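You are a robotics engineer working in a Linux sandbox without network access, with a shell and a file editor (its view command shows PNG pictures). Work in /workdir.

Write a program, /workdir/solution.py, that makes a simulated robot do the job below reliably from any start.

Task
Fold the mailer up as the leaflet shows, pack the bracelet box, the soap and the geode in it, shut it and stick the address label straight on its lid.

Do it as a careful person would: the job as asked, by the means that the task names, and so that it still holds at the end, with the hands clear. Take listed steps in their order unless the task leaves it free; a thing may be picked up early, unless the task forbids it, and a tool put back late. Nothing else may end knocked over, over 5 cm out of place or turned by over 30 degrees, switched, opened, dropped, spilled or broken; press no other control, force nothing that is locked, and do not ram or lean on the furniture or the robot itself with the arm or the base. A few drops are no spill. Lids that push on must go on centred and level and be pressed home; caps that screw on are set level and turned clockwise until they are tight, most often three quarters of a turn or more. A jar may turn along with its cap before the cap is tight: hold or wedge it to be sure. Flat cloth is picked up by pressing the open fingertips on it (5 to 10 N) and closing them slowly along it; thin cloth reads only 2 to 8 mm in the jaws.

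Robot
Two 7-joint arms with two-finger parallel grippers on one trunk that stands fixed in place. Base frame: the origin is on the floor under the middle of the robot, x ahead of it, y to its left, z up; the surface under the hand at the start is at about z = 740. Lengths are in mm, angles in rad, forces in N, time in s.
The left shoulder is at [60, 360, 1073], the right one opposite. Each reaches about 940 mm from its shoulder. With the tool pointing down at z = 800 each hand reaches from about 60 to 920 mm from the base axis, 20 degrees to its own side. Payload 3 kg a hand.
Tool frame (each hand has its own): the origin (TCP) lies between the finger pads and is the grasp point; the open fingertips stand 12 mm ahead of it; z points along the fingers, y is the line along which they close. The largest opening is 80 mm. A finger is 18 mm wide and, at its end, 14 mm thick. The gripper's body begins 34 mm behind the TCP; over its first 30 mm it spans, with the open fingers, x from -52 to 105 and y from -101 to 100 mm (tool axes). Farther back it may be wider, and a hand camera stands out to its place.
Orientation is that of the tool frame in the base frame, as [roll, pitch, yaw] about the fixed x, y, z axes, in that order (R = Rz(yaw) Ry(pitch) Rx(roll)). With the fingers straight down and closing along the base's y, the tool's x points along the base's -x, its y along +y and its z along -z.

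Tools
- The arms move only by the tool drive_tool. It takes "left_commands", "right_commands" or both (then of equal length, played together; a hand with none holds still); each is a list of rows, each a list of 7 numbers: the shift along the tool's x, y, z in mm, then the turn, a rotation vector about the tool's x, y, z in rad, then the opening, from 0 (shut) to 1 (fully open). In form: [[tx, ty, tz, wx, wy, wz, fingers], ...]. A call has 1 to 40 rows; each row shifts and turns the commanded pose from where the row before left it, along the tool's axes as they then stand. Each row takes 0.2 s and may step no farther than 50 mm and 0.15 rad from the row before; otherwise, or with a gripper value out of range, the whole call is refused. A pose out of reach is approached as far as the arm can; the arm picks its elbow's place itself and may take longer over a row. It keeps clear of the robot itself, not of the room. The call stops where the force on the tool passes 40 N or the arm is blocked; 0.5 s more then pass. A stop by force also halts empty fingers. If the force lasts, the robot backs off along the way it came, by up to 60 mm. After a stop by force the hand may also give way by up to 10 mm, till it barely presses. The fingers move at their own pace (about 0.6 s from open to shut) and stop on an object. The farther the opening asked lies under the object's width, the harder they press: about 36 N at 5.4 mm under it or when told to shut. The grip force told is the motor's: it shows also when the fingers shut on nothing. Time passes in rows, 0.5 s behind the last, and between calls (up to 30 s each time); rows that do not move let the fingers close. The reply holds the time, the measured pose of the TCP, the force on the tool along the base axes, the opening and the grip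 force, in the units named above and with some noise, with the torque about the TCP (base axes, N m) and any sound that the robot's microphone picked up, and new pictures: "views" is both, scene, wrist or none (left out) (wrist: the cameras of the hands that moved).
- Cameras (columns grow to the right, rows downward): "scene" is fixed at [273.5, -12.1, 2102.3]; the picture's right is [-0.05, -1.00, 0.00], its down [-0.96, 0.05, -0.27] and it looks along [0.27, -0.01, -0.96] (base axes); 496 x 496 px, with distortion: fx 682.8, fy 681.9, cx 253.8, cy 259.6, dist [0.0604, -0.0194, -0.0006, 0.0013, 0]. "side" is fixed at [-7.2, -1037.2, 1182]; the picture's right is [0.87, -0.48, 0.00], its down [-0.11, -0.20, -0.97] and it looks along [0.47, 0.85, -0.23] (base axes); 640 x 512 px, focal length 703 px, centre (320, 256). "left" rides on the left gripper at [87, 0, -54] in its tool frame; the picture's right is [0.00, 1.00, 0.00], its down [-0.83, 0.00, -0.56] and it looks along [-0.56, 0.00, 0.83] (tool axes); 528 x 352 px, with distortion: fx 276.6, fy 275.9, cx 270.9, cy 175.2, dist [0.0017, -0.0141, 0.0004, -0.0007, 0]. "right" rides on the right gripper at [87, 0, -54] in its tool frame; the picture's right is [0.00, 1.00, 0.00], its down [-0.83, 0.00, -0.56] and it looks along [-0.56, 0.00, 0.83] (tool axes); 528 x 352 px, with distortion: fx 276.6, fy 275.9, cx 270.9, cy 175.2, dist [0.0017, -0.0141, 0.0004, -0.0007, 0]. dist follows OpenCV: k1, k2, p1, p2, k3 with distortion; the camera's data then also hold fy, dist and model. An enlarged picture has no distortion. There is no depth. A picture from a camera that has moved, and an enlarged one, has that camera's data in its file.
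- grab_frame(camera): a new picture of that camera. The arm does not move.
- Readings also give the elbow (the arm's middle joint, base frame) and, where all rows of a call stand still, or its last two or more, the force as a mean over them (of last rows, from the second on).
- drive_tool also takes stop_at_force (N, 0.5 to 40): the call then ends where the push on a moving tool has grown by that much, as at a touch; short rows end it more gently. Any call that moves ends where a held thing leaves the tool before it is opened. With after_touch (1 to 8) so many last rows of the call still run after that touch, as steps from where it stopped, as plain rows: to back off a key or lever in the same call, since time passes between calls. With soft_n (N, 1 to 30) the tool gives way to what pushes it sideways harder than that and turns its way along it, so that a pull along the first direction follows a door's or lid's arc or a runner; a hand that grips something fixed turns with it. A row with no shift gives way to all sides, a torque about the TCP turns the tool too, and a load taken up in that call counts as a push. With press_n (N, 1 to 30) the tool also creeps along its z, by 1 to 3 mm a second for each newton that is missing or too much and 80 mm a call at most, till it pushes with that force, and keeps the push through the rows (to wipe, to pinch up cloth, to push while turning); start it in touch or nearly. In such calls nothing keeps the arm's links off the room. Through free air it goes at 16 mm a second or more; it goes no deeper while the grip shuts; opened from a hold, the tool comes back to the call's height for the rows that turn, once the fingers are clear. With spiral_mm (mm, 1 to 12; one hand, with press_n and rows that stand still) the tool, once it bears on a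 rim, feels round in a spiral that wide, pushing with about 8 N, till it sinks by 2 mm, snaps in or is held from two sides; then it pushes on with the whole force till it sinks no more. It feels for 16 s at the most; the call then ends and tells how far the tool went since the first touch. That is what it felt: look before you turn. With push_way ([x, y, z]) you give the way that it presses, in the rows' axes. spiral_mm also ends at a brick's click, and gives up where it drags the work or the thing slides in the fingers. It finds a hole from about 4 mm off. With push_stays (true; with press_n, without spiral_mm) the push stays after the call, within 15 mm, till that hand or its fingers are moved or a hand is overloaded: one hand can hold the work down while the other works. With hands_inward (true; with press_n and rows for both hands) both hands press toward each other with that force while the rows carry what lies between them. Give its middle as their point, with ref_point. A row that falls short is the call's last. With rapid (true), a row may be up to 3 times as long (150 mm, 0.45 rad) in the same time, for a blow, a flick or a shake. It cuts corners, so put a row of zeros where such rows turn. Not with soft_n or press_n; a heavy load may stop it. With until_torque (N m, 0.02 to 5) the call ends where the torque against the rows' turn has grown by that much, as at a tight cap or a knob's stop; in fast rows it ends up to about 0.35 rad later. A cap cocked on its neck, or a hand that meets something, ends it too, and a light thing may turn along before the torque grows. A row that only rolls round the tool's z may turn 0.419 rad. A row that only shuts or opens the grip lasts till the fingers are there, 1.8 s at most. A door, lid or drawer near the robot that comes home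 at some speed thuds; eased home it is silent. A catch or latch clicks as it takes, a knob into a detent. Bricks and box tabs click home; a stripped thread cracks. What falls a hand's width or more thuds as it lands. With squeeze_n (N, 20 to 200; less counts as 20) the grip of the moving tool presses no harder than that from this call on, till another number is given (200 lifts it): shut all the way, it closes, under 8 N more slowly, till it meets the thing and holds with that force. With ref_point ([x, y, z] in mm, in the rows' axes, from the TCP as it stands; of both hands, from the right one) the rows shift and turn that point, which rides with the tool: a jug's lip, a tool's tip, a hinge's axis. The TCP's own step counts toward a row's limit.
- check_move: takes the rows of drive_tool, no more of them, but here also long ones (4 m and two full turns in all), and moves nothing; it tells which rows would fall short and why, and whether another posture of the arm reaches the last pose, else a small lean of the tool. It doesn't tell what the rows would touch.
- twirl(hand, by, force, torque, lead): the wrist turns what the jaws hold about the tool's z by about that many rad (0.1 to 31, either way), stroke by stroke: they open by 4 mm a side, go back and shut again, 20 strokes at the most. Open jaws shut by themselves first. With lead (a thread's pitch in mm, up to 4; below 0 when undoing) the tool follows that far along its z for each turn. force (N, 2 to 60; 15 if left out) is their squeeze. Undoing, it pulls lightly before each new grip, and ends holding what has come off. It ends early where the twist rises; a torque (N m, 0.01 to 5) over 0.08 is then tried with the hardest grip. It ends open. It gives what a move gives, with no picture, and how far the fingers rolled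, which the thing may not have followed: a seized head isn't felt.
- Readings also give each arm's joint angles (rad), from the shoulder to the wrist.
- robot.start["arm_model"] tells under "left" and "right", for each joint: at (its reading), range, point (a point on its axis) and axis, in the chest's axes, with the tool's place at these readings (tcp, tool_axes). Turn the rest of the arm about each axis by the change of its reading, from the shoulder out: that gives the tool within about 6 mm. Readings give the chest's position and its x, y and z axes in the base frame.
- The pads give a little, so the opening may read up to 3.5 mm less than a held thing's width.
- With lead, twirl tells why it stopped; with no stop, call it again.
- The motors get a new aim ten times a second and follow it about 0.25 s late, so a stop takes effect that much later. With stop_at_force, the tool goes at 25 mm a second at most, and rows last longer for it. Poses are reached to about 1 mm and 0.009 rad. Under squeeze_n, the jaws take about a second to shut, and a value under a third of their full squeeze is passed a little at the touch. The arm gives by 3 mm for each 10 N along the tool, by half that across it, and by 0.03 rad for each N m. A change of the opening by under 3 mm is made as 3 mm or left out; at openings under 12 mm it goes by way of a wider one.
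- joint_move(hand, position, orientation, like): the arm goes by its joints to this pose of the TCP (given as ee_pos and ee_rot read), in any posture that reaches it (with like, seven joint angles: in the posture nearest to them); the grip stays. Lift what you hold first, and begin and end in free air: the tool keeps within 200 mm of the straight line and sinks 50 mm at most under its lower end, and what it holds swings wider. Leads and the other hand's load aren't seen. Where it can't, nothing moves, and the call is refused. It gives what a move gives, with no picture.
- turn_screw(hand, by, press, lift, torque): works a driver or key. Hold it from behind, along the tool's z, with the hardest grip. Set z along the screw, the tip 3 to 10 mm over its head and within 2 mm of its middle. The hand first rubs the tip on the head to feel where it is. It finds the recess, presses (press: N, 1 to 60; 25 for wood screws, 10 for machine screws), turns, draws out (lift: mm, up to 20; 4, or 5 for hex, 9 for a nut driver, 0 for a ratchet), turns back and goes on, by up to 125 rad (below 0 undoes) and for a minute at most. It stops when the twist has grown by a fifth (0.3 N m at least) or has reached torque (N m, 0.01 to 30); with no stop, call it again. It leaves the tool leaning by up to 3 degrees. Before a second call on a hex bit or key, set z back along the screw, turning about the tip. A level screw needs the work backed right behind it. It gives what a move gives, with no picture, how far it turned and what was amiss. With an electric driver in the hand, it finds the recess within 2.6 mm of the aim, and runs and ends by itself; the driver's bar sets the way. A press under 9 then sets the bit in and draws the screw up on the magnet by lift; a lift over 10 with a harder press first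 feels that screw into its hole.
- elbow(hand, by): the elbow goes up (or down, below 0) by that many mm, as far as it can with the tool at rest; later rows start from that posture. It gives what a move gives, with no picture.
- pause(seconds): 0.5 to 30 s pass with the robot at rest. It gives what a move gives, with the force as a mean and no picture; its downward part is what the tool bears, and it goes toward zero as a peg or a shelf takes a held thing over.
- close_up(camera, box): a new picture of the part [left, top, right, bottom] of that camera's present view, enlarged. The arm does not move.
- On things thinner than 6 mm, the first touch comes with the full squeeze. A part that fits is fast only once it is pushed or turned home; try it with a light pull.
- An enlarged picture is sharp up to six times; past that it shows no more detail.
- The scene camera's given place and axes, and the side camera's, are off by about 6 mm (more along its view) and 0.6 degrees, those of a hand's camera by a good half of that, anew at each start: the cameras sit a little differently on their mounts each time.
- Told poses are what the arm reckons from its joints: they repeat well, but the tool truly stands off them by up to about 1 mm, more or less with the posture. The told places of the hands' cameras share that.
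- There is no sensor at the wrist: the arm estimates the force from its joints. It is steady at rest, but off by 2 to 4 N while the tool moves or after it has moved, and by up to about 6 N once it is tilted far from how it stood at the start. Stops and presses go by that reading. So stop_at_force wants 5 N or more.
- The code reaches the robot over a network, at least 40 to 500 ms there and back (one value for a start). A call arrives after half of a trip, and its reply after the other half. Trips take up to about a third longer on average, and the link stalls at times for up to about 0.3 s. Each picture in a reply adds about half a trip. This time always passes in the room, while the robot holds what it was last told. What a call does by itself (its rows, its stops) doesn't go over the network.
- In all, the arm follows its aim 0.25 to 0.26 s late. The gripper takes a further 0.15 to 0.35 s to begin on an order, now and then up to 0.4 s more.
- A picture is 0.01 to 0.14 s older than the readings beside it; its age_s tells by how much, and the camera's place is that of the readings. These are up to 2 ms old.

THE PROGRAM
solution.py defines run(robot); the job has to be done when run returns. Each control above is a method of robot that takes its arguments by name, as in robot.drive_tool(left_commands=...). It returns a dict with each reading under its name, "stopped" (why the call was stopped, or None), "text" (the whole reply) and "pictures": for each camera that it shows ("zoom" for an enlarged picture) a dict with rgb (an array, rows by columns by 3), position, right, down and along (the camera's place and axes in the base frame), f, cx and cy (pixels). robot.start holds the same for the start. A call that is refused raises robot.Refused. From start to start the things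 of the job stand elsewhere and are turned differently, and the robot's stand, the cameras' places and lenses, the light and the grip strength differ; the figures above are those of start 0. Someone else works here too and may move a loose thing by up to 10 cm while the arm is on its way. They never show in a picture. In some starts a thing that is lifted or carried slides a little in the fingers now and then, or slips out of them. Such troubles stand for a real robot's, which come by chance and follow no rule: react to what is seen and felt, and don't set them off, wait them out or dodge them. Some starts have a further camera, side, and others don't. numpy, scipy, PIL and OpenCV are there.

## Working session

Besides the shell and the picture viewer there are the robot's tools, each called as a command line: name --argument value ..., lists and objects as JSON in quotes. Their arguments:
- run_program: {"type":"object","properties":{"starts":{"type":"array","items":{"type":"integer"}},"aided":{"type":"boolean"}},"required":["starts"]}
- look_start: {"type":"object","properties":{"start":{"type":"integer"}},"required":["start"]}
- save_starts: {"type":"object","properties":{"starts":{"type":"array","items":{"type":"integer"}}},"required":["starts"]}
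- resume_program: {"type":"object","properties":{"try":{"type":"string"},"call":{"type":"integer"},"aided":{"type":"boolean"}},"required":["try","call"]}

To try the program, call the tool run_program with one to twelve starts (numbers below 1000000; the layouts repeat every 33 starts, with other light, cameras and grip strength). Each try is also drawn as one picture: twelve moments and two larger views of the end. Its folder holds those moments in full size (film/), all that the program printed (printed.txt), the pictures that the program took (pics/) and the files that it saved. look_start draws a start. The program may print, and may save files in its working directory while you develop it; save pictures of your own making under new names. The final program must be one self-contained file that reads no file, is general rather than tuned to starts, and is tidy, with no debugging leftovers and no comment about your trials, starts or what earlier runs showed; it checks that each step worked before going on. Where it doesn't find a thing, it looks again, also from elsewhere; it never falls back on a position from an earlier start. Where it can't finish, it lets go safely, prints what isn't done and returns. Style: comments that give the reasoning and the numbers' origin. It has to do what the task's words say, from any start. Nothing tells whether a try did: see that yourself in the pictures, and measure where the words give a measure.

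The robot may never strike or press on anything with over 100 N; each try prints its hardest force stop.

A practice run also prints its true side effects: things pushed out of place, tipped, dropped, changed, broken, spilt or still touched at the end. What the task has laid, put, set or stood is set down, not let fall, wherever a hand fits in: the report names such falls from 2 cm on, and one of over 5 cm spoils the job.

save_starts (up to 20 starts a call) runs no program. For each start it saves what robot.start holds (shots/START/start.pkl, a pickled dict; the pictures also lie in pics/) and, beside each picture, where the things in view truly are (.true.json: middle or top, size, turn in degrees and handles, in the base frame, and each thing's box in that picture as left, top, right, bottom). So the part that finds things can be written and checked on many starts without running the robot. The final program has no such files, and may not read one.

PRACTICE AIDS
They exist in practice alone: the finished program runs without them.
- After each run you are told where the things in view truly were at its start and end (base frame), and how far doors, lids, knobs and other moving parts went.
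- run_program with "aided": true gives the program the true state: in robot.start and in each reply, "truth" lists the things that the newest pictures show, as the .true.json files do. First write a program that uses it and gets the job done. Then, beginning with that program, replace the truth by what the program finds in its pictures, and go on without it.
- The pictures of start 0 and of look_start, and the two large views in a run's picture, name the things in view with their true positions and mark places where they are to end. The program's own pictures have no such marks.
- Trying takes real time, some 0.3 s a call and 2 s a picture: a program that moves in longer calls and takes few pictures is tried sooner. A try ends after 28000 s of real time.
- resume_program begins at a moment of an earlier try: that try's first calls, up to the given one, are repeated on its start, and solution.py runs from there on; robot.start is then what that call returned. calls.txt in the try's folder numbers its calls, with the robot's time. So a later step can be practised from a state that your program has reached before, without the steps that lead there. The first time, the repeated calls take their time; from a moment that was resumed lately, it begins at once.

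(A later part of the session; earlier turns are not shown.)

```bash
cd /workdir && sed -n 431,870p src/e_*.py; cat src/f_*.py
```

```text
        arms.move({'right': self.frame() @ handle}, 8)
        arms.grip('right', 0., squeeze_n=30)
        if arms.opening('right') < 1:
            raise Trouble('the front wall is not in the jaws')
        start, goal = room.mailer, self.places[place]
        self.expect(goal)
        turns = np.linspace(start['yaw'], goal['yaw'], int(abs(start['yaw'] - goal['yaw']) / 3) + 2)
        arms.move({'right': [flat(goal['x'], goal['y'], yaw) @ handle for yaw in turns]}, 12)
        arms.grip('right', 60.)       # wide: a finger that rubbed the wall on its way up would tip the box onto its lid
        arms.move({'right': raised(arms.aim['right'], 50)})
        self.look()
        return self.is_at(place, 25, 8)

    # ------------------------------------------------------------ ears and side walls

    def hold_flap(self, s):
        self.hold(HAND_ON[s], self.frame() @ tip([s * 178, 0, CARD], down(90 - 90 * s)), 12)

    def fold_ears(self, s):
        """One hand holds the far side flap down, the other folds the two ears in."""
        self.hold_flap(-s)
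        for name, fold in ((SIDE[s] + 'back ear', self.push_back_ear), (SIDE[s] + 'front ear', self.turn_front_ear)):
            if name not in self.creased or self.angle(name) < 72:
                fold(s, name)
                self.creased.add(name)
                self.look([HAND_ON[s]])
        self.let_go(HAND_ON[-s])
        return min(self.angle(SIDE[s] + name) for name in EARS.values()) > 72

    def push_back_ear(self, s, name):
        arms, M, hand = self.arms, self.frame(), HAND_ON[s]
        first = max(0., self.angle(name) - 15)
        start = M @ behind_ear(s, first, 16)
        arms.travel({hand: moved(start, s * 25 * M[:3, 0])}, {hand: 0.})
        arms.move({hand: start})
        self.expect({name: 82.})
        arms.move({hand: [M @ behind_ear(s, angle) for angle in np.linspace(first, 140, 11)]})
        arms.pause(5)
        arms.move({hand: [M @ behind_ear(s, angle) for angle in (125, 110, 95, 80, 65)]})
        arms.move({hand: moved(arms.aim[hand], s * 40 * M[:3, 0] + [0, 0, 60])})

    def turn_front_ear(self, s, name):
        """A push on a front ear would fold its wall instead, so it is pinched and turned about its crease."""
        arms, M, hand = self.arms, self.frame(), HAND_ON[s]
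        first = np.clip(self.angle(name), 0, 70)
        arms.travel({hand: raised(M @ astride_ear(s, first), 40)}, {hand: 70.})
        arms.move({hand: M @ astride_ear(s, first)}, 8)
        arms.grip(hand, 0., squeeze_n=20)
        if arms.opening(hand) < 1:
            raise Trouble(f'the {name} is not in the jaws')
        self.expect({name: 85.})
        arms.move({hand: [M @ astride_ear(s, angle) for angle in np.linspace(first, 144, 14)]})
        arms.pause(5)
        arms.move({hand: [M @ astride_ear(s, angle) for angle in (130, 115, 100, 88)]})
        arms.grip(hand, 30.)
        arms.move({hand: raised(arms.aim[hand], 45)})

    def raise_flaps(self, attempt):
        """Lifts both side flaps by their tips at once, so that the two pushes cancel.

        The first lift only curls the tips up; the second takes them with the fingers' flat sides."""
        arms, M = self.arms, self.frame()
        shift = dict.fromkeys(HANDS, np.zeros(3))

        def both(points, step=10.):
            arms.move({HAND_ON[s]: [moved(M @ beside_flap(s, *point), shift[HAND_ON[s]]) for point in points] for s in SIDE}, step)

        def by_edge(angle, push):
            return 93 + (120.2 - push) * cos(angle) + .9 * sin(angle), 1.5 + (120.2 - push) * sin(angle) - .9 * cos(angle)

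        def by_side(angle):
            return (93 + ramp(angle, 2, 118, 15, 116.5, 40, 117, 90, 118) * cos(angle) + 1.5 * sin(angle),
                    118 * sin(angle) - ramp(angle, 2, 3.5, 40, 4, 70, 4.5))
        arms.travel({HAND_ON[s]: M @ beside_flap(s, 222, 28) for s in SIDE}, dict.fromkeys(HANDS, 80.))
        higher = arms.feel({HAND_ON[s]: M @ beside_flap(s, 222, 0) for s in SIDE})
        shift = {hand: np.array([0, 0, higher[hand] - .2]) for hand in HANDS}
        both([by_edge(0, -8)])
        both([by_edge(0, 3)], 2)
        for s in SIDE:                  # the tips are where the fingers stopped
            give = arms.give(HAND_ON[s]) @ M[:3, 0] * s
            shift[HAND_ON[s]] += s * M[:3, 0] * np.clip(give - 3 - .5 * attempt, -2.5, 1.5)
        self.expect({SIDE[s] + name: angle for s in SIDE for name, angle in (('outer', 33.), ('top', 10.), ('inner', 4.))})
        both([by_edge(angle, 3) for angle in (0, 2, 5, 9, 14, 19)])
        arms.pause(1)
        both([by_edge(14, 3), by_edge(9, 3), by_edge(6, -8), (222, 8)])
        both([(222, .6)], 1.5)
        both([(211, .6)], 2)
        both([by_side(angle) for angle in (4, 7, 11, 15, 20, 25, 30, 36, 42, 48, 54, 61, 68, 75)], 15)
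        arms.pause(3)
        both([by_side(angle) for angle in (65, 55, 45, 38)] + [(215, 62), (230, 80)], 15)
        self.look()
        return all(self.flap_height(s) > 50 for s in SIDE)

    def flap_height(self, s):
        return past_flap_tip(*(self.angle(SIDE[s] + name) for name in ('outer', 'top', 'inner')), 0, 0)[1]

    def draw_ears(self, s):
        """Presses a fingertip on the top corner of each ear on one side and draws the two together.

        That stands front and back wall square, which they don't by themselves, and holds the box."""
        arms, M, hand = self.arms, self.frame(), HAND_ON[s]
        frames = panel_frames({**self.room.mailer, 'x': 0., 'y': 0., 'yaw': 0.})
        back, front = (apply(frames[SIDE[s] + name], [s * EAR_CORNER[0], t * EAR_CORNER[1], CARD / 2]) for t, name in EARS.items())
        u, v, z = (back + front) / 2 - [0, 0, TABLE]
        start = np.array([v, z, np.clip(back[1] - front[1] - 14, 44, 80)])
        square = np.array([0, 55, 44])                  # the corners of square walls lie 55 high and 59 apart
        self.hold(hand, M @ on_side(s, abs(u), v, z), 5, start[2])
        pressed = arms.aim[hand][:3, 3] - (M @ on_side(s, abs(u), v, z))[:3, 3]
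        for share in (.25, .5, .75, 1):
            v, z, opening = start + share * (square - start)
            arms.move({hand: moved(M @ on_side(s, abs(u), v, z), (1 + share) * pressed)}, 1.5, {hand: opening})
        self.expect({'front': 86., 'back': 86.})

    def roll_side(self, s):
        """Stands a side wall up, rolls its inner wall over the ears and presses the tabs into their slots."""
        arms, M, hand, v = self.arms, self.frame(), HAND_ON[s], -8
        names = [SIDE[s] + name for name in ('outer', 'top', 'inner')]
        folds = [self.angle(name) for name in names]

        def flap(*folds, lean=20):
            return M @ beside_flap(s, *past_flap_tip(*folds, lean), lean, v=v)

        def astride(u, z):
            return M @ tip([s * u, v, z], down(-90))
        self.stand_by(**{hand: SIDE_VIEW})
        arms.elbows_out, second = True, self.side_stands(-s)
        if second:
            self.hold(opposite(hand), M @ on_side(-s, 89, -28, WALL_TOP), 10, 0.)
        else:
            self.draw_ears(-s)          # the wall's top only passes the ears of square walls
        if sum(folds[1:]) < 70:
            # Under a low flap the hand leans less, or its outer finger would meet the table.
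            entry = flap(folds[0] - 6, *folds[1:], 18, lean=ramp(self.flap_height(s), 35, 0, 65, 15))
            arms.travel({hand: moved(entry, s * 30 * M[:3, 0])})
            arms.move({hand: entry})
            arms.move({hand: [flap(*point) for point in (
                (35, 10, 4, 18), (45, 13, 5, 18), (53, 16, 6, 18), (60, 18, 6, 18), (68, 20, 7, 17), (75, 22, 7, 17), (83, 24, 8, 16),
                (90, 26, 8, 16), (91, 33, 10, 15), (91, 42, 13, 15), (91, 47, 15, 14), (91, 53, 20, 14)) if point[0] > folds[0]]}, 12)
        else:                           # it was rolled before and has sprung open
            over = M @ beside_flap(s, 48, 70, 24, v=v)
            arms.travel({hand: over @ pose([0, 0, -60])})
            arms.move({hand: over}, 6)
        self.expect(dict(zip(names, (90., 90., 90.))))
        self.others.append({**self.room.mailer, **dict(zip(names, (52., 46., 58.)))})       # rolled and sprung open
        # As the jaws narrow, the outer finger comes in beside the wall and the inner one folds the flap down.
        for opening in (60., 48., 38.):
            arms.move({hand: M @ beside_flap(s, 48, 70, 24, opening, v)}, 5, {hand: opening})
        arms.move({hand: [M @ beside_flap(s, u, z, lean, 38, v) for u, z, lean in ((45, 55, 12), (44, 40, 0), (44, 18, 0))]}, 4)
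        self.ease(opposite(hand), 3 if second else -1.5)        # the jaws centre the box, which would jolt a hand that pressed on it
        arms.move({hand: astride(84, 18)}, 8, {hand: 26.})
        palm, home = astride(89.5, WALL_TOP - PALM), False
        for _ in range(5):
            # The tabs scrape over the base on their way to the slots. That takes a firm squeeze, or several.
            arms.move({hand: astride(89.5, 18)}, 8, {hand: 0.}, squeeze_n=75)
            arms.pause(.5)
            if arms.opening(hand) < 11:         # outer wall, ear and inner wall are 10 mm together
                arms.grip(hand, 0., squeeze_n=20)
                arms.land({hand: palm}, 9)      # the fingers drag the tabs into the slots' mouths ...
                arms.grip(hand, 13.5)
                arms.move({hand: raised(arms.aim[hand], -2)}, 1)        # ... and the palm presses them home
                home = arms.pose(hand)[2, 3] - palm[2, 3] < 1.2
                arms.move({hand: astride(89.5, 18)}, 4)
            if home:
                break
            arms.grip(hand, 26.)
        arms.grip(hand, 80.)                # wide, or a wall that springs open would be lifted along
        arms.move({hand: astride(89.5, 95)})
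        self.let_go(opposite(hand))
        arms.elbows_out = False
        self.look()
        return home and self.side_stands(s)

    def side_stands(self, s):
        return self.angle(SIDE[s] + 'outer') > 83 and self.angle(SIDE[s] + 'top') + self.angle(SIDE[s] + 'inner') > 150

    def press_side(self, s):
        """Presses a wall's top with about 25 N. It is home where the fingers sink to the wall's height."""
        arms, hand = self.arms, HAND_ON[s]
        top = self.frame() @ tip([s * 88, 0, 62], down(-90, -90, 8))
        arms.travel({hand: raised(top, 25)}, {hand: 0.})
        arms.land({hand: top}, 12)
        home = arms.pose(hand)[2, 3] - top[2, 3] < 1.5
        self.let_go(hand)
        return home

    def seat_sides(self, attempt):
        home = []
        for s in (1, -1):
            home.append(self.press_side(s))
            self.stand_by(**{HAND_ON[s]: SIDE_VIEW})
        self.room.mailer.update({SIDE[s] + name: angle for s in SIDE for name, angle in (
            ('outer', 90.), ('top', 93.), ('inner', 87.), ('front ear', 90.), ('back ear', 90.))}, front=90., back=90.)
        self.loose = {'lid', 'tuck'}
        self.look()
        return all(home)

    # ------------------------------------------------------------ the lid

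    def fold_tuck(self, attempt):
        """Presses the tuck flap's edge toward the lid's crease. The push goes down into the box, so it needs no holding."""
        self.look()
        arms, M = self.arms, self.frame()
        chord = LID_LENGTH * unit(0) + TUCK_LENGTH * unit(self.angle('tuck'))
        length, slope = np.linalg.norm(chord), 90 + self.angle('lid') + bearing(chord)

        def at(angle, distance):
            return M @ tip([0, *(LID_CREASE + distance * unit(angle))], down(180))
        arms.travel({'left': at(slope, length + 25)}, {'left': 0.})
        arms.move({'left': at(slope, length + 4)}, 8)
        arms.move({'left': at(slope, length - 4)}, 2)
        self.expect({'tuck': 91., 'lid': -22.})
        arms.move({'left': [at(ramp(distance, 100, 92, length, slope), distance) for distance in np.linspace(length - 4, 75, 20)]}, 4)
        arms.pause(5)
        arms.move({'left': at(92, 150)})
        self.look()
        return self.angle('tuck') > 80

    def fold_wing(self, s):
        """One hand stands the lid upright and presses on its top edge, the other sweeps the wing in."""
        arms, M, hand = self.arms, self.frame(), HAND_ON[s]
        other, name, slope = opposite(hand), SIDE[s] + 'wing', 90 + self.angle('lid')

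        def on_nose(angle, dz):
            return raised(M @ tip([0, *(LID_CREASE + 105.5 * unit(angle))], down(-90)), dz)
        self.hold(other, on_nose(slope, 0), 2)
        arms.move({other: [on_nose(angle, -3) for angle in np.linspace(slope, 88, 5)]}, 8)
        arms.move({other: on_nose(88, -9)}, 2)
        self.expect({'lid': -2.})
        first = max(0., self.angle(name) - 15)
        arms.travel({hand: moved(M @ at_wing(s, first, 15), s * 40 * M[:3, 0])}, {hand: 0.})
        self.expect({name: 89.})
        arms.move({hand: [M @ at_wing(s, first, 15)] + [M @ at_wing(s, angle) for angle in np.linspace(first, 153, 13)]})
        arms.pause(5)
        arms.move({hand: [M @ at_wing(s, angle) for angle in (140, 120, 100, 80)] + [moved(M @ at_wing(s, 80), s * 50 * M[:3, 0])]}, 12)
        self.let_go(other)
        self.expect({'lid': -13.})
        self.look()
        return self.angle(name) > 80

    def lower_lid(self, attempt):
        """Draws the lid forward with a fingertip pressed on its top edge: a level push would slide the box."""
        arms, M, rise = self.arms, self.frame(), 90 - self.angle('lid')

        def on_nose(angle, gap):        # with the rear one of the open fingers
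            return M @ tip([0, *(LID_CREASE + (105.5 + gap) * unit(180 - angle) - [47, 0])], down(180))
        arms.travel({'left': raised(on_nose(rise, 0), 28)}, {'left': 80.})
        arms.land({'left': on_nose(rise, 0)}, 3)
        self.expect({'lid': 30.})
        arms.move({'left': [on_nose(angle, ramp(angle, 54, -1, 75, -3)) for angle in np.linspace(rise, 35, 11)]}, 8)
        arms.pause(4)
        arms.move({'left': [on_nose(angle, -1) for angle in (42, 50, 58, 66)] + [on_nose(70, 10), raised(on_nose(70, 10), 20)]}, 8)
        self.look()
        return self.angle('lid') > 15

    def shut_lid(self, attempt):
        """With one finger on the lid and one on the tuck flap, bends the flap in so that it passes the front wall."""
        arms, M = self.arms, self.frame()
        rise, tuck = 94 - self.angle('lid'), self.angle('tuck')
        if rise > 20:
            start = M @ astride_nose(max(rise, 48), tuck, 45)[0]
            arms.travel({'left': start @ pose([0, 0, -45])}, {'left': 45.})
            arms.move({'left': start})
            self.expect({'lid': 90., 'tuck': 90.})
            arms.move({'left': [M @ astride_nose(angle, tuck, 45)[0] for angle in np.linspace(max(rise, 48), 46, 4)]}, 6)
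            for rises, tuck in (((42,), 100), ((37, 32, 27, 22, 17), 115)):
                opening = astride_nose(30, tuck)[1]
                arms.move({'left': [M @ astride_nose(angle, tuck)[0] for angle in rises]}, 3, {'left': opening})
            lean = np.degrees(np.arccos(-arms.aim['left'][2, 2]))
            arms.move({'left': [M @ astride_nose(angle, tuck, opening, tilt)[0]
                                 for angle, tilt in ((15, .7 * lean), (13, .3 * lean), (11, 0), (8, -8))]}, 3)
            arms.move({'left': M @ astride_nose(-6, tuck, opening, -8)[0]}, 2)
            self.let_go('left')
        self.expect({'lid': 90.})
        self.hold('left', M @ tip([0, -25, LID_TOP], down(180)), 7, 0.)
        arms.pause(5)
        self.let_go('left')
        self.look(also=LOW_VIEW)
        return self.is_shut()

    def is_shut(self):
        return self.angle('lid') > 85 and min(self.angle(name) for name in ('tuck', 'left wing', 'right wing')) > 80

    # ------------------------------------------------------------ the label

    def seek_label(self):
        room = self.room
        for turn, elevation, distance in ((200, 68, 240), (240, 62, 300), (170, 70, 380)):
            self.arms.travel({'right': camera_pose('right', room.label[:3, 3], bearing(room.label[:, 0]) + turn, elevation, distance)}, {'right': 80.})
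            view = self.view('right')
            label = find_label(view)
            if label is not None:
                finer = find_label(view, label[:2, 3], 80)
                return label if finer is None else finer
        return None

    def peel_label(self, attempt):
        """Pinches the corner that stands out of the feeder, from the right, and peels the label up."""
        room, arms = self.room, self.arms
        label = self.seek_label()
        if label is None:
            raise Trouble('the label is not seen on the feeder')
        room.label = label

        self.skew = next((skew for skew in range(0, 40, 5) if reach_left('right', label @ at_label(skew, 55, 14)) > 15), 40)

        def at(back, z):
            return label @ at_label(self.skew, back, z)
        arms.travel({'right': at(55, 14)}, {'right': 24.})
        arms.move({'right': [at(32, 2), at(-2, -1.5)]}, 6)        # the lower finger passes 4 mm under the label's edge
        arms.move({'right': at(-1.5, 4)}, 2)
        arms.move({'right': at(-1, 7)}, 2, {'right': 14.})
        arms.move({'right': at(0, 10)}, 2, {'right': 0.}, squeeze_n=20)
        arms.move({'right': [at(4, 18), at(8, 30)]}, 3)
        arms.move({'right': [at(14, 45), at(20, 60), at(25, 80), at(30, 110)]}, 5)
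        arms.load['right'] = np.array([[-19, 0, 35, 28], [-19, 0, 68, 30]], float)
        if find_label(self.view('scene', label[:3, 3]), label[:2, 3], 80) is None:
            return True
        arms.load['right'] = None
        return False

    def on_lid(self, hand, u, v=LABEL_PLACE[1]):
        """The edge of closed fingertips on the shut lid, each hand leant to its own side."""
        side = 180 if hand == 'left' else 0
        return self.frame() @ tip([u, v, LID_TOP], down(side, side, 45 if hand == 'left' else 25), x=8)

    def label_on_lid(self, views):
        """How the label lies off its place on the lid, or None if it is not there."""
        return next((patch for view in views for patch in white_patches(view, self.frame() @ LABEL_ON_LID, 90)), None)

    def label_in_hand(self):
        """How the label sits in the right hand's fingers, off the way it was meant to be pinched."""
        meant = self.arms.pose('right') @ np.linalg.inv(at_label(self.skew, 2, 0, 90))
        for side, elevation in ((90, 48), (120, 55), (70, 40)):
            self.arms.travel({'left': camera_pose('left', meant[:3, 3], side, elevation, 270)}, {'left': 80.})
            for patch in white_patches(self.view('left'), meant, 75):
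                return patch
        raise Trouble('the label is not seen in the fingers')

    def lay_label(self, attempt):
        """The glue would pull the lid up and drag the box, so the left hand holds the lid and then the label."""
        arms = self.arms
        if self.label_on_lid(self.look(['left'])) is not None and arms.load['right'] is None:
            return True
        arms.travel({'right': raised(self.frame() @ laying_label(self.skew, 52), 28)})
        M = self.frame() @ LABEL_ON_LID @ np.linalg.inv(LABEL_ON_LID @ self.label_in_hand())

        def at(*place):
            return M @ laying_label(self.skew, *place)
        self.hold('left', self.on_lid('left', -72), 5, 0.)
        arms.move({'right': raised(at(52), 28)}, 6)
        arms.move({'right': at(52)}, 6)
        arms.load['right'] = None
        arms.move({'right': [at(height) for height in (47, 42, 36, 30, 24, 18)]}, 2.5)
        pin = self.on_lid('left', *(LABEL_PLACE + [-32, 20 * sin(self.skew)]))
        arms.move({'left': [raised(self.on_lid('left', -72), 12), raised(pin, 12)]}, 8)
        arms.land({'left': pin}, 5)
        arms.move({'right': at(20)}, 2, {'right': 13.})
        arms.move({'right': at(20, 30)}, 1.5)
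        arms.move({'right': at(55, 60)})
        self.let_go('left')
        return True

    def smooth_label(self, attempt):
        """Wipes the label down from its fixed end, in lanes as wide as the closed fingers."""
        arms = self.arms
        self.look()
        self.hold('left', self.on_lid('left', -72), 8, 0.)
        for v in LABEL_PLACE[1] + np.array([0, -13, 13]):
            start, end = (self.on_lid('right', LABEL_PLACE[0] + u, v) for u in (-41, 47))
            arms.travel({'right': raised(start, 15)}, {'right': 0.})
            higher = arms.feel({'right': start})['right']
            arms.move({'right': raised(end, higher - 2.5)}, 5)
            arms.move({'right': raised(end, 15)}, 5)
        self.let_go('left')
        label = self.label_on_lid(self.look(also=LOW_VIEW))
        return self.is_shut() and label is not None and abs(bearing(label[:, 0])) < 5

    # ------------------------------------------------------------ the order of the steps

    def steps(self):
        """What is to be done, at which work place, how, and in how many tries at most."""
        return [
            ('find the things', None, self.survey, 3),
            ('clear the ground', None, self.clear_ground, 6),
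            ('slide the blank into place', None, self.slide_blank, 6),
            ('fold the front wall', 'walls', self.fold_front, 5),
            ('raise the end of the lid', 'walls', self.curl_tuck, 5),
            ('fold the back wall', 'walls', self.fold_back, 4),
            ('turn the box', None, lambda attempt: self.move_box('sides'), 3),
            ('fold the right ears', 'sides', lambda attempt: self.fold_ears(1), 4),
            ('fold the left ears', 'sides', lambda attempt: self.fold_ears(-1), 4),
            ('raise the side flaps', 'sides', self.raise_flaps, 5),
            ('roll the right wall', 'sides', lambda attempt: self.roll_side(1), 3),
            ('roll the left wall', 'sides', lambda attempt: self.roll_side(-1), 3),
            ('press the side walls home', None, self.seat_sides, 3),
            ('draw the box to the middle', None, lambda attempt: self.move_box('lid'), 3),
            *((f'pack the {name}', 'lid', lambda attempt, name=name: self.pack(name), 5) for name in PACKING),
            ('fold the tuck flap', 'lid', self.fold_tuck, 4),
            ('fold the left wing', 'lid', lambda attempt: self.fold_wing(-1), 3),
            ('fold the right wing', 'lid', lambda attempt: self.fold_wing(1), 3),
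            ('lower the lid', None, self.lower_lid, 3),
            ('shut the lid', None, self.shut_lid, 4),
            ('peel the label off', None, self.peel_label, 4),
            ('lay the label on the lid', None, self.lay_label, 2),
            ('smooth the label down', None, self.smooth_label, 2)]

    def recover(self):
        """Gets the hands clear, puts down what is carried and finds the mailer again."""
        arms = self.arms
        arms.elbows_out = False
        if self.carried and arms.opening('left') < GOODS[self.carried[0]][0] - 8:
            self.room.goods.pop(self.carried[0], None)
            arms.load['left'] = self.carried = None
        arms.withdraw()
        if self.carried:
            self.park()
        if self.places:
            self.look()

    def attempt(self, what, place, step, tries):
        for attempt in range(tries):
            try:
                if place and not self.is_at(place, 35, 12):
                    self.slide_blank(attempt) if self.angle('front') < 45 else self.move_box(place)
                if step(attempt):
                    return True
                print(f'{what}: not right yet')
            except Trouble as trouble:
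                print(f'{what}: {trouble}')
                try:
                    self.recover()
                except Trouble as further:
                    print(f'{what}: {further}')
        return False
def run(robot):
    job = Job(robot)
    steps = job.steps()
    for index, step in enumerate(steps):
        if not job.attempt(*step):
            job.arms.withdraw()
            print('Not done:', ', '.join(what for what, *_ in steps[index:]))
            return
    print('Done: the mailer is folded, packed, shut and labelled.')
```

```bash
cd /workdir && cat src/a_*.py src/d_*.py
```

```text
"""Folds a flat mailer, packs three goods in it, shuts it and sticks the address label on.

Lengths are in mm and angles in degrees. The mailer's frame has its origin on the table under
the middle of the base, u toward the right wall, v toward the lid and z up.

The mailer is followed by fitting a hinged model of it to its outline in the pictures. Each step
looks, acts, looks again and is repeated if the model does not show what the step was for.
"""
from itertools import islice

import cv2
import numpy as np
from scipy import ndimage
from scipy.spatial.transform import Rotation

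HANDS = ('left', 'right')
HAND_ON = {-1: 'left', 1: 'right'}      # the hand on the -u and the +u side, lid away from the robot
OUTWARD = {'left': 1, 'right': -1}      # each hand's own side along the robot's y
SHOULDER = {'left': np.array([60., 360.]), 'right': np.array([60., -360.])}
TABLE = 740.                            # as told; the hands feel for it where a millimetre matters


class Trouble(Exception):
    """A step did not go as it should."""


class Knock(Trouble):
    """The robot stopped a move because a hand met something."""


# ---------------------------------------------------------------- poses

def sin(a):
    return np.sin(np.radians(a))


def cos(a):
    return np.cos(np.radians(a))


def unit(a):
    return np.array([cos(a), sin(a)])


def bearing(d):
    return np.degrees(np.arctan2(d[1], d[0]))


def wrap(a, low=-180., span=360.):
    return (a - low) % span + low


def ramp(a, *knots):
    """Piecewise linear function of a through the points x0, y0, x1, y1, ..."""
    return float(np.interp(a, knots[0::2], knots[1::2]))


def rotation(vector):
    return cv2.Rodrigues(np.radians(np.asarray(vector, float)))[0]


def pose(p, R=np.eye(3)):
    M = np.eye(4)
    M[:3, :3], M[:3, 3] = R, p
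    return M


def flat(x, y, yaw, z=TABLE):
    return pose([x, y, z], rotation([0, 0, yaw]))


def apply(M, points):
    return np.asarray(points, float) @ M[:3, :3].T + M[:3, 3]


def moved(M, shift):
    return pose(M[:3, 3] + shift, M[:3, :3])


def raised(M, dz):
    return moved(M, [0, 0, dz])


def down(camera, lean_to=0., lean=0.):
    """A hand that points down, its camera toward the bearing `camera`, its top leant toward `lean_to`."""
    return rotation(lean * np.array([-sin(lean_to), cos(lean_to), 0])) @ rotation([0, 0, camera]) @ np.diag([1., -1, -1])


def tip(p, R, x=0., y=0.):
    """The tool pose that puts the point (x, y) of the fingertips' end plane at p."""
    return pose(np.asarray(p, float) - R @ [x, y, 12], R)


def finger_edge(p, R, toward, opening):
    """The tool pose that puts the outer bottom edge of the finger facing `toward` at p."""
    return tip(p, R, y=np.sign(R[:2, 1] @ toward) * (opening / 2 + 14))


def hand_balls(opening):
    """The hand as balls (x, y, z, radius) in the tool frame, sized from pictures of it."""
    balls = [(0, s * (opening / 2 + y), z, r) for s in (1, -1) for y, z, r in ((7, 3, 9), (10, -10, 9), (16, -25, 11))]
    balls += [(0, y, -54, 21) for y in np.linspace(-80, 80, 9)] + [(0, y, -82, 27) for y in np.linspace(-75, 75, 7)]
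    balls += [(92, 0, -67, 19), (70, 0, -82, 9), (50, 0, -95, 9), (-40, 0, -65, 17), (-40, 0, -82, 17)]
    balls += [(3, -55, -135, 30), (0, 0, -135, 46), (0, 0, -170, 46), (0, 0, -205, 54), (0, 0, -245, 54)]
    return np.array(balls, float)


def box_distance(frame, half, points):
    q = np.abs((points - frame[:3, 3]) @ frame[:3, :3]) - half
    return np.linalg.norm(np.maximum(q, 0), axis=-1) + np.minimum(q.max(-1), 0)


# ---------------------------------------------------------------- the mailer's model

CARD = 3.
SIDE = {-1: 'left ', 1: 'right '}


def cut_blank():
    """name: (parent, point on the crease, way out from the crease, outline), measured on the flat blank."""
    def both(half):
        return half + [(-u, v) for u, v in half[::-1]]
    panels = {
        'base': (None, None, None, both([(93, -54), (93, 54)])),
        'front': ('base', (0, -54), (0, -1), both([(90.5, -111.5), (90.5, -54)])),
        'back': ('base', (0, 54), (0, 1), both([(90.5, 54), (90.5, 111.5)])),
        'lid': ('back', (0, 111.5), (0, 1), both([(82.5, 111.5), (82.5, 215.5)])),
        'tuck': ('lid', (0, 215.5), (0, 1), both([(77, 215.5), (77, 245), (75.5, 253), (71, 260), (63, 265.2), (53, 266.8)]))}
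    ear = [(90, 56.8), (135.2, 56.8), (139.2, 61), (139.2, 93.5), (114.3, 107.7), (90, 109.3)]
    wing = [(81.3, 114), (89.7, 115.2), (97.7, 118.8), (105.4, 124.5), (114.5, 134), (123.5, 146.5), (130.4, 158.5),
            (130.4, 191.5), (81.3, 209.2)]
    for s, side in SIDE.items():
        for name, parent, outline in (
                ('back ear', 'back', ear), ('front ear', 'front', [(u, -v) for u, v in ear]), ('wing', 'lid', wing),
                ('outer', 'base', [(93, -55.3), (151, -55.3), (151, 55.3), (93, 55.3)]),
                ('top', side + 'outer', [(151, -51.2), (158, -51), (158, 51), (151, 51.2)]),
                ('inner', side + 'top', [(158, -51), (213.2, -47.9), (213.2, 47.9), (158, 51)])):
            panels[side + name] = (parent, (s * outline[0][0], 0), (s, 0), [(s * u, v) for u, v in outline])
    return panels


PANELS = cut_blank()
OUTLINE = {name: np.c_[panel[3], np.full(len(panel[3]), CARD / 2)] for name, panel in PANELS.items()}


def rim_samples(name):
    """Points along a panel's rim, with the rim's outward normal and whether the rim is a crease there."""
    corners = OUTLINE[name]
    creases = [(point, way) for other, (parent, point, way, _) in PANELS.items() if parent and name in (other, parent)]
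    rows = []
    for a, b in zip(corners, np.roll(corners, -1, 0)):
        length = np.linalg.norm(b - a)
        normal = np.cross(b - a, [0, 0, 1]) / length
        normal *= np.sign(normal @ (a - corners.mean(0)))
        crease = any(abs(normal[:2] @ way) > .99 and abs((a[:2] - point) @ way) < 1.5 for point, way in creases)
        count = int(length // 6)
        rows += [[*(a + (b - a) * (i + .5) / count), *normal, crease] for i in range(count)]
    return np.array(rows)


RIM = {name: rim_samples(name) for name in PANELS}
BLANK_POINTS = np.vstack([rim[::3, :3] for rim in RIM.values()])


def frame_of(state):
    """A mailer's state is a dict of x, y, yaw and the fold angle of each panel that is not flat."""
    return flat(state['x'], state['y'], state['yaw'])


def panel_frames(state):
    frames = {'base': frame_of(state)}
    for name, (parent, point, way, _) in PANELS.items():
        if parent:
            frames[name] = frames[parent]
            if state.get(name):
                R = rotation(np.array([way[1], -way[0], 0]) * state[name])
                hinge = np.array([*point, CARD / 2])
                frames[name] = frames[parent] @ pose(hinge - R @ hinge, R)
    return frames


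def panel_boxes(state):
    return [(frame @ pose((OUTLINE[name].max(0) + OUTLINE[name].min(0)) / 2), np.ptp(OUTLINE[name], axis=0) / 2 + [0, 0, CARD / 2])
            for name, frame in panel_frames(state).items()]


def middle_of(state):
    points = np.vstack([apply(frame, OUTLINE[name]) for name, frame in panel_frames(state).items()])
    return (points.max(0) + points.min(0)) / 2


# ---------------------------------------------------------------- hand poses in the mailer's frame

LID_CREASE = np.array([54., 59.])       # (v, z) of the lid's crease once the back wall stands
LID_TOP, WALL_TOP = 60.5, 61.
EARS = {1: 'back ear', -1: 'front ear'}
EAR_CORNER = (114.3, 107.7)             # on the flat blank; the highest point of an ear whose wall leans out
PALM = 46.5                             # from the fingertips
LID_LENGTH, TUCK_LENGTH, WALL_LENGTH = 104., 51.3, 57.5
SQUEEZE_JAWS = {'left': 0., 'right': 80.}
LABEL_PLACE = np.array([10., 2.])       # the leaflet shows the label a little right of the lid's middle
LABEL_ON_LID = flat(*LABEL_PLACE, 90, LID_TOP)


def holding(v, toward, lean):
    """Open fingertips on the flat card at v, the hand leant out of the way toward +v or -v."""
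    return tip([0, v, CARD], down(90 * toward, 90 * toward, lean), x=8)


def underneath(v, z, toward, lean):
    """The upper edge of open fingertips at (v, z), reaching in under a panel from +v or -v."""
    return tip([0, v, z], down(90 * toward, 90 * toward, lean), x=-8)


def at_edge(crease, way, length, angle, push):
    """The flat outer side of an open finger against the cut edge of a panel that stands at `angle`, aimed `push` into it."""
    radius = length - push
    point = [25, crease + way * (radius * cos(angle) + .9 * sin(angle)), CARD / 2 + radius * sin(angle) - .9 * cos(angle)]
    return finger_edge(point, down(180), [0, -way], 80)


def under_front(angle, lean, overlap, length=WALL_LENGTH):
    """Fingers under the front wall, `overlap` past its edge."""
    edge = np.array([-54 - length * cos(angle) - 1.5 * sin(angle), 1.5 + length * sin(angle) - 1.5 * cos(angle)])
    slope = max(angle, 90 - lean)
    return underneath(*(edge + overlap * np.array([cos(slope), -sin(slope)])), -1, lean)


def under_back(angle, radius, most=50):
    """Fingers at an angle and radius about the back wall's crease, leant as far as the camera clears the table."""
    height = radius * sin(angle)
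    return underneath(54 + radius * cos(angle), height, 1, min(most, ramp(height, 11, 24, 45, 43, 58, 50)))


def behind_ear(s, angle, gap=0.):
    """Closed fingers behind the back ear on side s, leant so as to dodge the lid's wing."""
    camera, lean_to, lean, z, offset = (np.interp(angle, (0, 45, 90, 135), values) for values in (
        (-45, -60, -75, -90), (-25, -30, -50, -70), (40, 38, 25, 25), (34, 34, 30, 22), (21, 16, 16, 15)))
    if s < 0:
        camera, lean_to = 180 - camera, 180 - lean_to
    u, v = np.array([90, 54 + .14 * z]) + 38 * unit(-angle) + (offset + gap) * unit(90 - angle)
    return tip([s * u, v, z], down(camera, lean_to, lean))


def astride_ear(s, angle):
    """Fingers astride the front ear on side s, near its tip so that they clear the wall when it is overfolded.

    They hold the wall 5 degrees off square, which keeps the ear's lower edge off the base."""
    way = 90 - s * (90 - angle)
    return pose([s * 90, -54, CARD / 2], rotation([5, 0, 0])) @ tip([*(38 * unit(way)), 30], down(way + 180))


def on_side(s, u, v, z):
    """Fingertips that press down on side s, the hand turned and leant to leave room for the other one."""
    return tip([s * u, v, z], down(90 - 90 * s, 90 - 90 * s, 8))


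def beside_flap(s, u, z, lean=0., opening=80., v=0.):
    """The inward finger's outer edge at (u, z) on side s, the hand leant outward."""
    return finger_edge([s * u, v, z], down(-90, 90 - 90 * s, lean), [-s, 0], opening)


def past_flap_tip(outer, top, inner, overlap, lean):
    """(u, z) of a finger that lies against a side flap with these folds, `overlap` past its tip."""
    total = outer + top + inner
    return (np.array([93, 1.5]) + 58 * unit(outer) + 7 * unit(outer + top) + 55.2 * unit(total)
            + 1.5 * unit(total - 90) - overlap * unit(max(total, 90 - lean)))


def at_wing(s, angle, gap=0.):
    """Closed fingers, coming from the side, with their corner 37 mm out on a wing of the upright lid."""
    radius = ramp(angle, 0, 36, 30, 30, 60, 26, 90, 27, 120, 36, 150, 41)
    offset = ramp(angle, 0, 15.5, 30, 14, 60, 9, 90, 3, 120, 9, 150, 14) + gap
    point = np.array([81.3, 56]) + radius * unit(-angle) + offset * unit(90 - angle)
    return tip([s * point[0], point[1], 122], down(90 - 90 * s, 90 - 90 * s, 70))


def astride_nose(rise, tuck, opening=None, lean=None):
    """One fingertip on the lid, which stands `rise` over shut, and one on the tuck flap. Also gives the opening."""
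    def way(angle):
        return unit(180 - angle)
    on_lid = LID_CREASE + 75 * way(rise) + 1.5 * way(rise + 90)
    on_tuck = LID_CREASE + LID_LENGTH * way(rise) + 22 * way(rise - tuck) + 1.5 * way(rise - tuck + 90)
    opening = np.linalg.norm(on_lid - on_tuck) if opening is None else opening
    lean = bearing(on_lid - on_tuck) if lean is None else lean
    return tip([0, *(on_lid - opening / 2 * unit(lean))], down(180, -90, lean)), opening


def at_label(skew, back, z, lean=52):
    """In the label's frame: the right hand at its near right corner, turned `skew` from its length toward the robot.

    19 mm before the feeder the lower finger clears the peel bar; leant 52 degrees the hand clears the table."""
    return tip([*([-19, -30] + back * unit(-90 - skew)), z], down(180 - skew, -90 - skew, lean))


def laying_label(skew, height, back=0.):
    """The right hand with the label's corner `height` over the lid and its far end at its place."""
    free = np.array([76, -42]) @ unit(-skew)        # how far the label stands out of the fingers
    corner = LABEL_PLACE + [32, -19] + (np.sqrt(free ** 2 - height ** 2) - free + back) * unit(-skew)
    return tip([*corner, LID_TOP + height], down(-90 - skew, -skew, 59))


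# ---------------------------------------------------------------- where to work

def stance(poses, outline):
    return np.vstack([balls_at(P, opening) for P, opening in poses] + [np.c_[outline, np.zeros(len(outline))]])


# The farthest that hands and card stand out while the front and back walls are folded (lid to the left) ...
WALL_STANCE = stance([(at_edge(-54, -1, WALL_LENGTH, 0, -8), 80), (under_front(17, 26, 8, 72), 80),
                      (under_front(70, 35, 10, 75), 80), (at_edge(215.5, 1, TUCK_LENGTH, 0, -8), 80),
                      (underneath(285, 12, 1, 24), 80)], BLANK_POINTS)
# ... while the ears and side walls are (lid away from the robot), with the circle that the flaps sweep in the turn to there ...
SIDE_STANCE = stance([(P, opening) for s in SIDE for P, opening in (
    (moved(behind_ear(s, 0, 16), [25 * s, 0, 0]), 0), (behind_ear(s, 45), 0), (beside_flap(s, 224, 0), 80),
    (beside_flap(s, 225, 52, 15, v=-14), 80))],
    [[*(222 * unit(a)), 0] for a in (*range(-10, 110, 6), *range(170, 290, 6))])
# ... and while the box is packed, shut and labelled.
LID_STANCE = stance([(moved(at_wing(s, angle, 15), [u * s, 0, 0]), 0) for s in SIDE for angle in (0, 80) for u in (0, 45)]
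                    + [(laying_label(0, 18, back), 13) for back in (0, 50)],
                    [[135 * s, v, 0] for s in SIDE for v in (-75, 110)])


def stance_gap(room, balls, frame):
    return (room.fixed_gaps(apply(frame, balls[:, :3])) - balls[:, 3]).min()


def work_place(room, balls, yaw, liked_y, ys):
    """The place on the table, within both arms' reach, that leaves the stance the most room."""
    nearest = max(470., room.edge + 75)
    liked_x = np.clip(room.edge + 130, 520, 570)

    def worth(place):
        gap = stance_gap(room, balls, flat(*place, yaw))
        return min(gap, 20) + .25 * min(gap, 45) - .05 * abs(place[0] - liked_x) - .04 * abs(place[1] - liked_y)
    x, y = max(((x, y) for x in np.arange(nearest, max(nearest, 610) + 1, 10) for y in ys), key=worth)
    return {'x': x, 'y': float(y), 'yaw': float(yaw)}


def squeezes(sector):
    """Pairs of points on opposite edges (right hand's, left hand's) for a blank turned near `sector`."""
    if sector % 180:
        pairs = [((u, v), (-u, v)) for u, v in ((139.2, 78), (213.2, 0), (130.4, 175), (139.2, -78))]
    else:
        pairs = [((s * a, -111.5), (s * b, v)) for a, b, v in ((28, 28, 266.8), (50, 106, 202)) for s in SIDE]
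    return [pair if sector in (-90, 0) else pair[::-1] for pair in pairs]


def squeezing(pair, push):
    """Both hands' poses with a finger's flat side on the table against each of a pair of edges.

    The right hand reaches over the card with open jaws and uses its outer finger: that keeps its body off the feeder.
    Both lean a little, since a fingertip that comes down flat jars the arm."""
    across = bearing(np.subtract(pair[1], pair[0]))
    return {'right': tip([*(pair[0] + push * unit(across)), .7], down(across + 90, across + 180, 3), y=-40),
            'left': tip([*(pair[1] - push * unit(across)), 0], down(across + 90, across + 180, 2), y=-14)}


def squeeze_stance(pair):
    return stance([(P, SQUEEZE_JAWS[hand]) for hand, P in squeezing(pair, -9).items()], BLANK_POINTS[::2])


def between(a, b, count):
    """Frames of a blank that slides and turns about its centre of area from state a to state b."""
    centre = np.array([0, 60., 0])
    start, end = (apply(frame_of(state), centre) for state in (a, b))
    turn = wrap(b['yaw'] - a['yaw'])
    return [flat(*(start + t * (end - start))[:2], a['yaw'] + t * turn) @ pose(-centre) for t in np.linspace(0, 1, count)]


def slide_cost(room, frames, pair, mind_goods):
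    balls = squeeze_stance(pair)
    points = np.array([apply(frame, balls[:, :3]) for frame in frames])
    gaps = np.minimum(room.fixed_gaps(points), room.goods_gaps(points)) if mind_goods else room.fixed_gaps(points)
    margins = [(gaps - balls[:, 3]).min(1), np.array([apply(frame, [0, 60, 0])[0] for frame in frames]) - room.edge - 35]
    for (hand, P), point in zip(squeezing(pair, -9).items(), pair):
        finger = np.array([apply(frame, [*point, 0])[0] for frame in frames])
        middle = np.array([(frame @ P)[:2, 3] for frame in frames])
        # Fingers stay on the table, in front of the trunk and within the 814 mm that an upright hand reaches.
        margins += [finger - room.edge + 5, middle[:, 0] - 310, 800 - np.linalg.norm(middle - SHOULDER[hand], axis=1)]
    margins = np.array(margins)
    return (np.maximum(30 - margins, 0) ** 2 + 30 * np.maximum(6 - margins, 0) ** 2).sum(0).mean()


def plan_slides(room, start, goal, mind_goods=True):
    """Slides (pair of edges, end state) that take the flat blank to the goal, a quarter turn at most each."""
    yaw = wrap(start['yaw'])
    sign = int(np.sign(yaw))
    sectors = [sign * turn for turn in range(90 * int(np.ceil(max(abs(yaw) - 58, 0) / 90)), -1, -90)]

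    def leg(a, b, sector, count):
        frames = between(a, b, count)
        cost, pair = min((slide_cost(room, frames, pair, mind_goods) + 10 * rank, pair)
                         for rank, pair in enumerate(squeezes(sector)))
        return cost + .002 * ((a['x'] - b['x']) ** 2 + (a['y'] - b['y']) ** 2), pair

    ways = [(0., start, [])]
    for sector in sectors:
        stops = [goal]
        if sector:
            stops = [{'x': x, 'y': y, 'yaw': sector - sign * turn} for turn in (35, 45, 55)
                     for x in room.edge + np.arange(60, 320, 30) for y in np.arange(-160., 240, 30)]
            stops = sorted(stops, key=lambda stop: leg(stop, stop, sector, 1)[0] + leg(stop, stop, sector - sign * 90, 1)[0] + .001 * sum(
                (stop[k] - end[k]) ** 2 for k in 'xy' for end in (start, goal)))[:14]
        reached = []
        for stop in stops:
            options = [(cost, slides, leg(at, stop, sector, 9)) for cost, at, slides in ways]
            cost, slides, (more, pair) = min(options, key=lambda option: option[0] + option[2][0])
            reached.append((cost + more, stop, slides + [(pair, stop)]))
        ways = reached
    return ways[0][2]


def work_places(room):
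    """Where the walls, the sides and the lid are folded. The feeder and the room's other things decide."""
    return {'walls': work_place(room, WALL_STANCE, 0, -70, range(-130, 150, 10)),
            'sides': work_place(room, SIDE_STANCE, -90, 30, range(-30, 210, 10)),
            'lid': work_place(room, LID_STANCE, -90, 30, range(-30, 210, 10))}


def ground_in_use(room, slides, places):
    """Distance of each place of the room's grid from where card or a low part of a hand will pass."""
    used = np.zeros(room.GRID.shape[:2], np.uint8)

    def mark(frame, balls):
        cells = (apply(frame, balls[:, :3])[:, 1::-1] - room.GRID[0, 0, 1::-1]) / room.CELL
        cv2.fillConvexPoly(used, cv2.convexHull(np.int32(cells[balls[:, 3] == 0])), 1)
        for cell, ball in zip(cells, balls):
            if ball[2] - ball[3] < 32:
                cv2.circle(used, tuple(int(c) for c in cell), int(ball[3] / room.CELL + 1), 1, -1)
    at = room.mailer
    mark(frame_of(at), stance([], BLANK_POINTS))
    for pair, stop in slides:
        for frame in between(at, stop, 9):
            mark(frame, squeeze_stance(pair))
        at = stop
    for place, balls in zip(places.values(), (WALL_STANCE, SIDE_STANCE, LID_STANCE)):
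        mark(frame_of(place), balls)
    return ndimage.distance_transform_edt(used == 0) * room.CELL


def parking_place(room, name, near, in_use):
    """Bare table out of the work's way, well within the left arm's reach and clear of the other goods."""
    points = room.GRID
    reach = np.linalg.norm(points[..., :2] - SHOULDER['left'], axis=-1)
    radius = np.hypot(*GOODS[name][:2]) / 2
    margin = np.minimum.reduce([
        in_use - radius, room.fixed_gaps(points) - 100, room.goods_gaps(points, name) - radius - 15,
        points[..., 0] - room.edge - radius + 10, 780 - reach, points[..., 0] - 330])
    worth = np.minimum(margin, 30) - .01 * np.linalg.norm(points[..., :2] - near, axis=-1)
    return points[np.unravel_index(np.argmax(worth), worth.shape)][:2]
```

```bash
cd /workdir && cat dev/lg.sh; cat dev/build.py; cat dev/man.py; ls dev; W=170 dev/lg.sh 087/0 13
```

```text
#!/bin/bash
# lg.sh RUN[_startS] [STEP...]: summary of a run's log, or all calls of some steps
f=$(ls -d /workdir/runs/${1/\//_start}* | head -1)/log.txt; [[ $1 == */* ]] && f=/workdir/runs/${1/\//_start}/log.txt; shift
if [ -z "$1" ]; then grep -E "^====|LOOK|TROUBLE|RESULT False|STOP|SURVEY|heard|out of reach" $f | sed -E 's/np.float64//g; s/the force on the tool passed its limit//; s/ +/ /g; s/ \(from call ([0-9]+), ([0-9]+) s.*/ @\1 \2s/; s/lbe=90 lfe=90 //; s/rbe=90 rfe=90 //; s/lo=90 lt=93[^ ]* li=87[^ ]* //; s/ro=90 rt=93[^ ]* ri=87[^ ]* //; s/F=90 B=90 //; s/\[[0-9.]+s /[/' | cut -c1-${W:-230}
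else for s in "$@"; do awk -v s="$s" '/^====/{p=($2==s)} p' $f | grep -v -E "grab_frame|close_up|CHECK|stand_by" | sed -E 's/ +/ /g; s/\[ /[/g; s/^([0-9]+) [0-9]+s [a-z_]+:/\1 /; s/>[a-z_]+:/>/g; s/ o80.0//g; s/([0-9]{3})\.[0-9]? /\1 /g' | cut -c1-${W:-200}; done; fi
"""build.py [final] | [run=NNN step=K] [last=K] [tries=N] [trace=a,b]"""
import sys,glob,pickle,base64
src=''.join(open(f).read()+'\n' for f in sorted(glob.glob('/workdir/src/[a-f]_*.py')))
import re
src=re.sub(r'\n{4,}','\n\n\n',src).rstrip()+'\n'
if 'final' not in sys.argv:
    a=dict(x.split('=') for x in sys.argv[1:])
    state,first='',0
    if 'run' in a:
        d="/workdir/runs/"+a["run"].replace("/","_start") if "/" in a["run"] else glob.glob("/workdir/runs/"+a["run"]+"_*")[0]
        raw=open(f"{d}/state_{a['step']}.pkl",'rb').read(); first=pickle.loads(raw)['call']; state=base64.b64encode(raw).decode()
        print('resume',d.split('/')[-1],first)
    src+=f"\nFIRST_CALL={first}\nSHIFT={a.get('shift',0)}\nLAST_STEP={a.get('last',99)}\nMAX_TRIES={a.get('tries',9)}\nTRACE={[t for t in a.get('trace','').split(',') if t]}\nSPLIT={[t for t in a.get('split','').split(',') if t]}\nSTATE={state!r}\nARM_MODEL={pickle.load(open('/workdir/shots/0/start.pkl','rb'))['arm_model']!r}\n"+open('/workdir/dev/z_dev.py').read()+('\n'+open('/workdir/dev/'+a['exp']+'.py').read() if 'exp' in a else '')
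compile(src,'solution.py','exec')
open('/workdir/solution.py','w').write(src)
exec(open('/workdir/dev/tv.py').read())
import types
st0=pickle.load(open('/workdir/shots/0/start.pkl','rb'))
A=Arms(types.SimpleNamespace(start=st0),Room())
def fk(h,q):
    m=st0['arm_model'][h]; M=pose([0,0,1073.2])
    for p,a,at,x in zip(m['point'],m['axis'],m['at'],q):
        R=rotation(np.degrees(x-at)*np.array(a)); M=M@pose(p-R@p,R)
    return M@pose(m['tcp'],np.array(m['tool_axes']).T)
def ik(h,H,q,n=200):
    lo,hi=np.transpose(st0['arm_model'][h]['range']); q=np.array(q,float)
    for i in range(n):
        M=fk(h,q); p,a=A.joints(h,q); e=np.r_[(H[:3,3]-M[:3,3])/300,Rotation.from_matrix(H[:3,:3]@M[:3,:3].T).as_rotvec()]
        if np.linalg.norm(e)<2e-4: break
        J=np.r_[np.cross(a,M[:3,3]-p).T/300,a.T]; dq=J.T@np.linalg.solve(J@J.T+1e-4*np.eye(6),e)
        q=np.clip(q+dq*min(1,.2/np.abs(dq).max()),lo,hi)
    return q,np.linalg.norm(e)*300
def out(h,H,q): return (A.joints(h,q)[0][3,:2]-SHOULDER[h])@unit(bearing(H[:2,3]-SHOULDER[h])+90*OUTWARD[h])
def manifold(h,H,q):
    lo,hi=np.transpose(st0['arm_model'][h]['range']); res=[]
    for sg in (1,-1):
        x=q.copy(); last=None; part=[]
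        for k in range(200):
            p,a=A.joints(h,x); d=np.linalg.svd(np.c_[a,np.cross(p,a)/500].T)[2][-1]
            d*= sg*np.sign(d[6]) if last is None else np.sign(d@last); last=d
            x=ik(h,H,x+.05*d,3)[0]
            if min((x-lo).min(),(hi-x).min())<.02: break
            part.append(x)
        res=part[::-1]+[q] if sg==1 else res+part
    return res
np.set_printoptions(precision=2,suppress=True)
def showman(h,H,q0,every=12):
    q,e=ik(h,H,q0)
    if e>1: print('  none',e); return
    for x in manifold(h,H,q)[::every]: print('  ',x,round(out(h,H,x)))
build.py
dry.py
dryall.sh
ed.py
geo.py
lay.py
lg.sh
lib0.py
man.py
mont.py
old
plan_test.py
sq.sh
tr.sh
tv.py
u.py
x1.py
x2.py
x3.py
z_dev.py
==== 13 draw the box to the middle (from call 432, 759 s, real 917 s)
433 1609 spread_elbow joint_move |l [510 248 1048.5] F[-1 1 -1] o79.6 e-37f
434 1609 spread_elbow joint_move |l [510 248 1048.9] F[0 1 -1] o79.6 e-6f
435 1609 spread_elbow joint_move |l [510 247 1048.8] F[0 1 0] o79.6 e21f
436 1609 spread_elbow joint_move |l [510 247 1048.6] F[0 1 -1] o79.6 e53f
437 1609 spread_elbow joint_move |l [510 248 1048.5] F[1 1 1] o79.6 e95f
439 1610 travel 30 |r [476 37.7 837.6] F[0 -1 0] o60.0 e-75
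440 1611 move 7 |r [478 37.2 787.9] F[-1 -2 1] o60.0 e-101
441 1612 grip 1 |r [478 37.3 788.1] F[1 0 0] o2.4
442 1618 move 4 |r [510 34.9 788.3] F[0 0 0] o2.4
443 1619 grip 1 |r [510 35. 788.7] F[0 0 0] o59.6
444 1620 move 5 |r [510 34.7 838 ] F[1 0 0] o59.6
 LOOK - FAILED true: x=509 y=-135 yaw=75 F=90 B=90 lfe=90 lo=90 li=86 rbe=90 rfe=90 ro=90 rt=90 ri=90 [2.4s ]
 LOOK - FAILED true: x=517 y=-38 yaw=73 F=90 B=90 lfe=90 lo=90 li=86 rbe=89 rfe=89 ro=90 rt=90 ri=90 [2.6s ]
 LOOK - FAILED true: x=287 y=368 yaw=-56 [2.2s ]
 TROUBLE the mailer is not seen as it should be
460 2024 withdraw pause |l [609 207 1079.6] F[-1 0 0] o79.6 e-18 |r [609 -87.6 1078.4] F[0 -1 0] o79.6 e-26
461 2024 withdraw joint_move |l [609 207 1079.4] F[1 1 1] o79.6 e-12
462 2024 withdraw joint_move |l [609 207 1079.9] F[0 0 0] o79.6 e-3
463 2024 withdraw joint_move |l [609 207 1079.4] F[1 0 -1] o79.6 e1
464 2024 withdraw joint_move |l [609 207 1079.5] F[0 0 -1] o79.6 e11
465 2024 withdraw joint_move |l [609 206 1079.3] F[0 -1 -1] o79.6 e21
466 2024 withdraw joint_move |l [609 207 1079.3] F[0 0 -2] o79.6 e49
467 2024 withdraw joint_move |r [609 -87.9 1078.9] F[0 0 0] o79.6 e-12
468 2024 withdraw joint_move |r [609 -88. 1078.8] F[0 -1 -1] o79.6 e9
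469 2024 withdraw joint_move |r [609 -87.8 1078.1] F[1 0 -1] o79.6 e30
470 2024 withdraw joint_move |r [608 -88. 1078.9] F[1 -1 0] o79.6 e55
471 2024 withdraw joint_move |r [609 -87.5 1078.8] F[1 0 0] o79.6 e104
 LOOK - FAILED true: x=287 y=368 yaw=-56 [2.1s ]
 LOOK - FAILED true: x=287 y=368 yaw=-56 [2.0s ]
 LOOK - FAILED true: x=287 y=368 yaw=-56 [2.2s ]
 RESULT True
```

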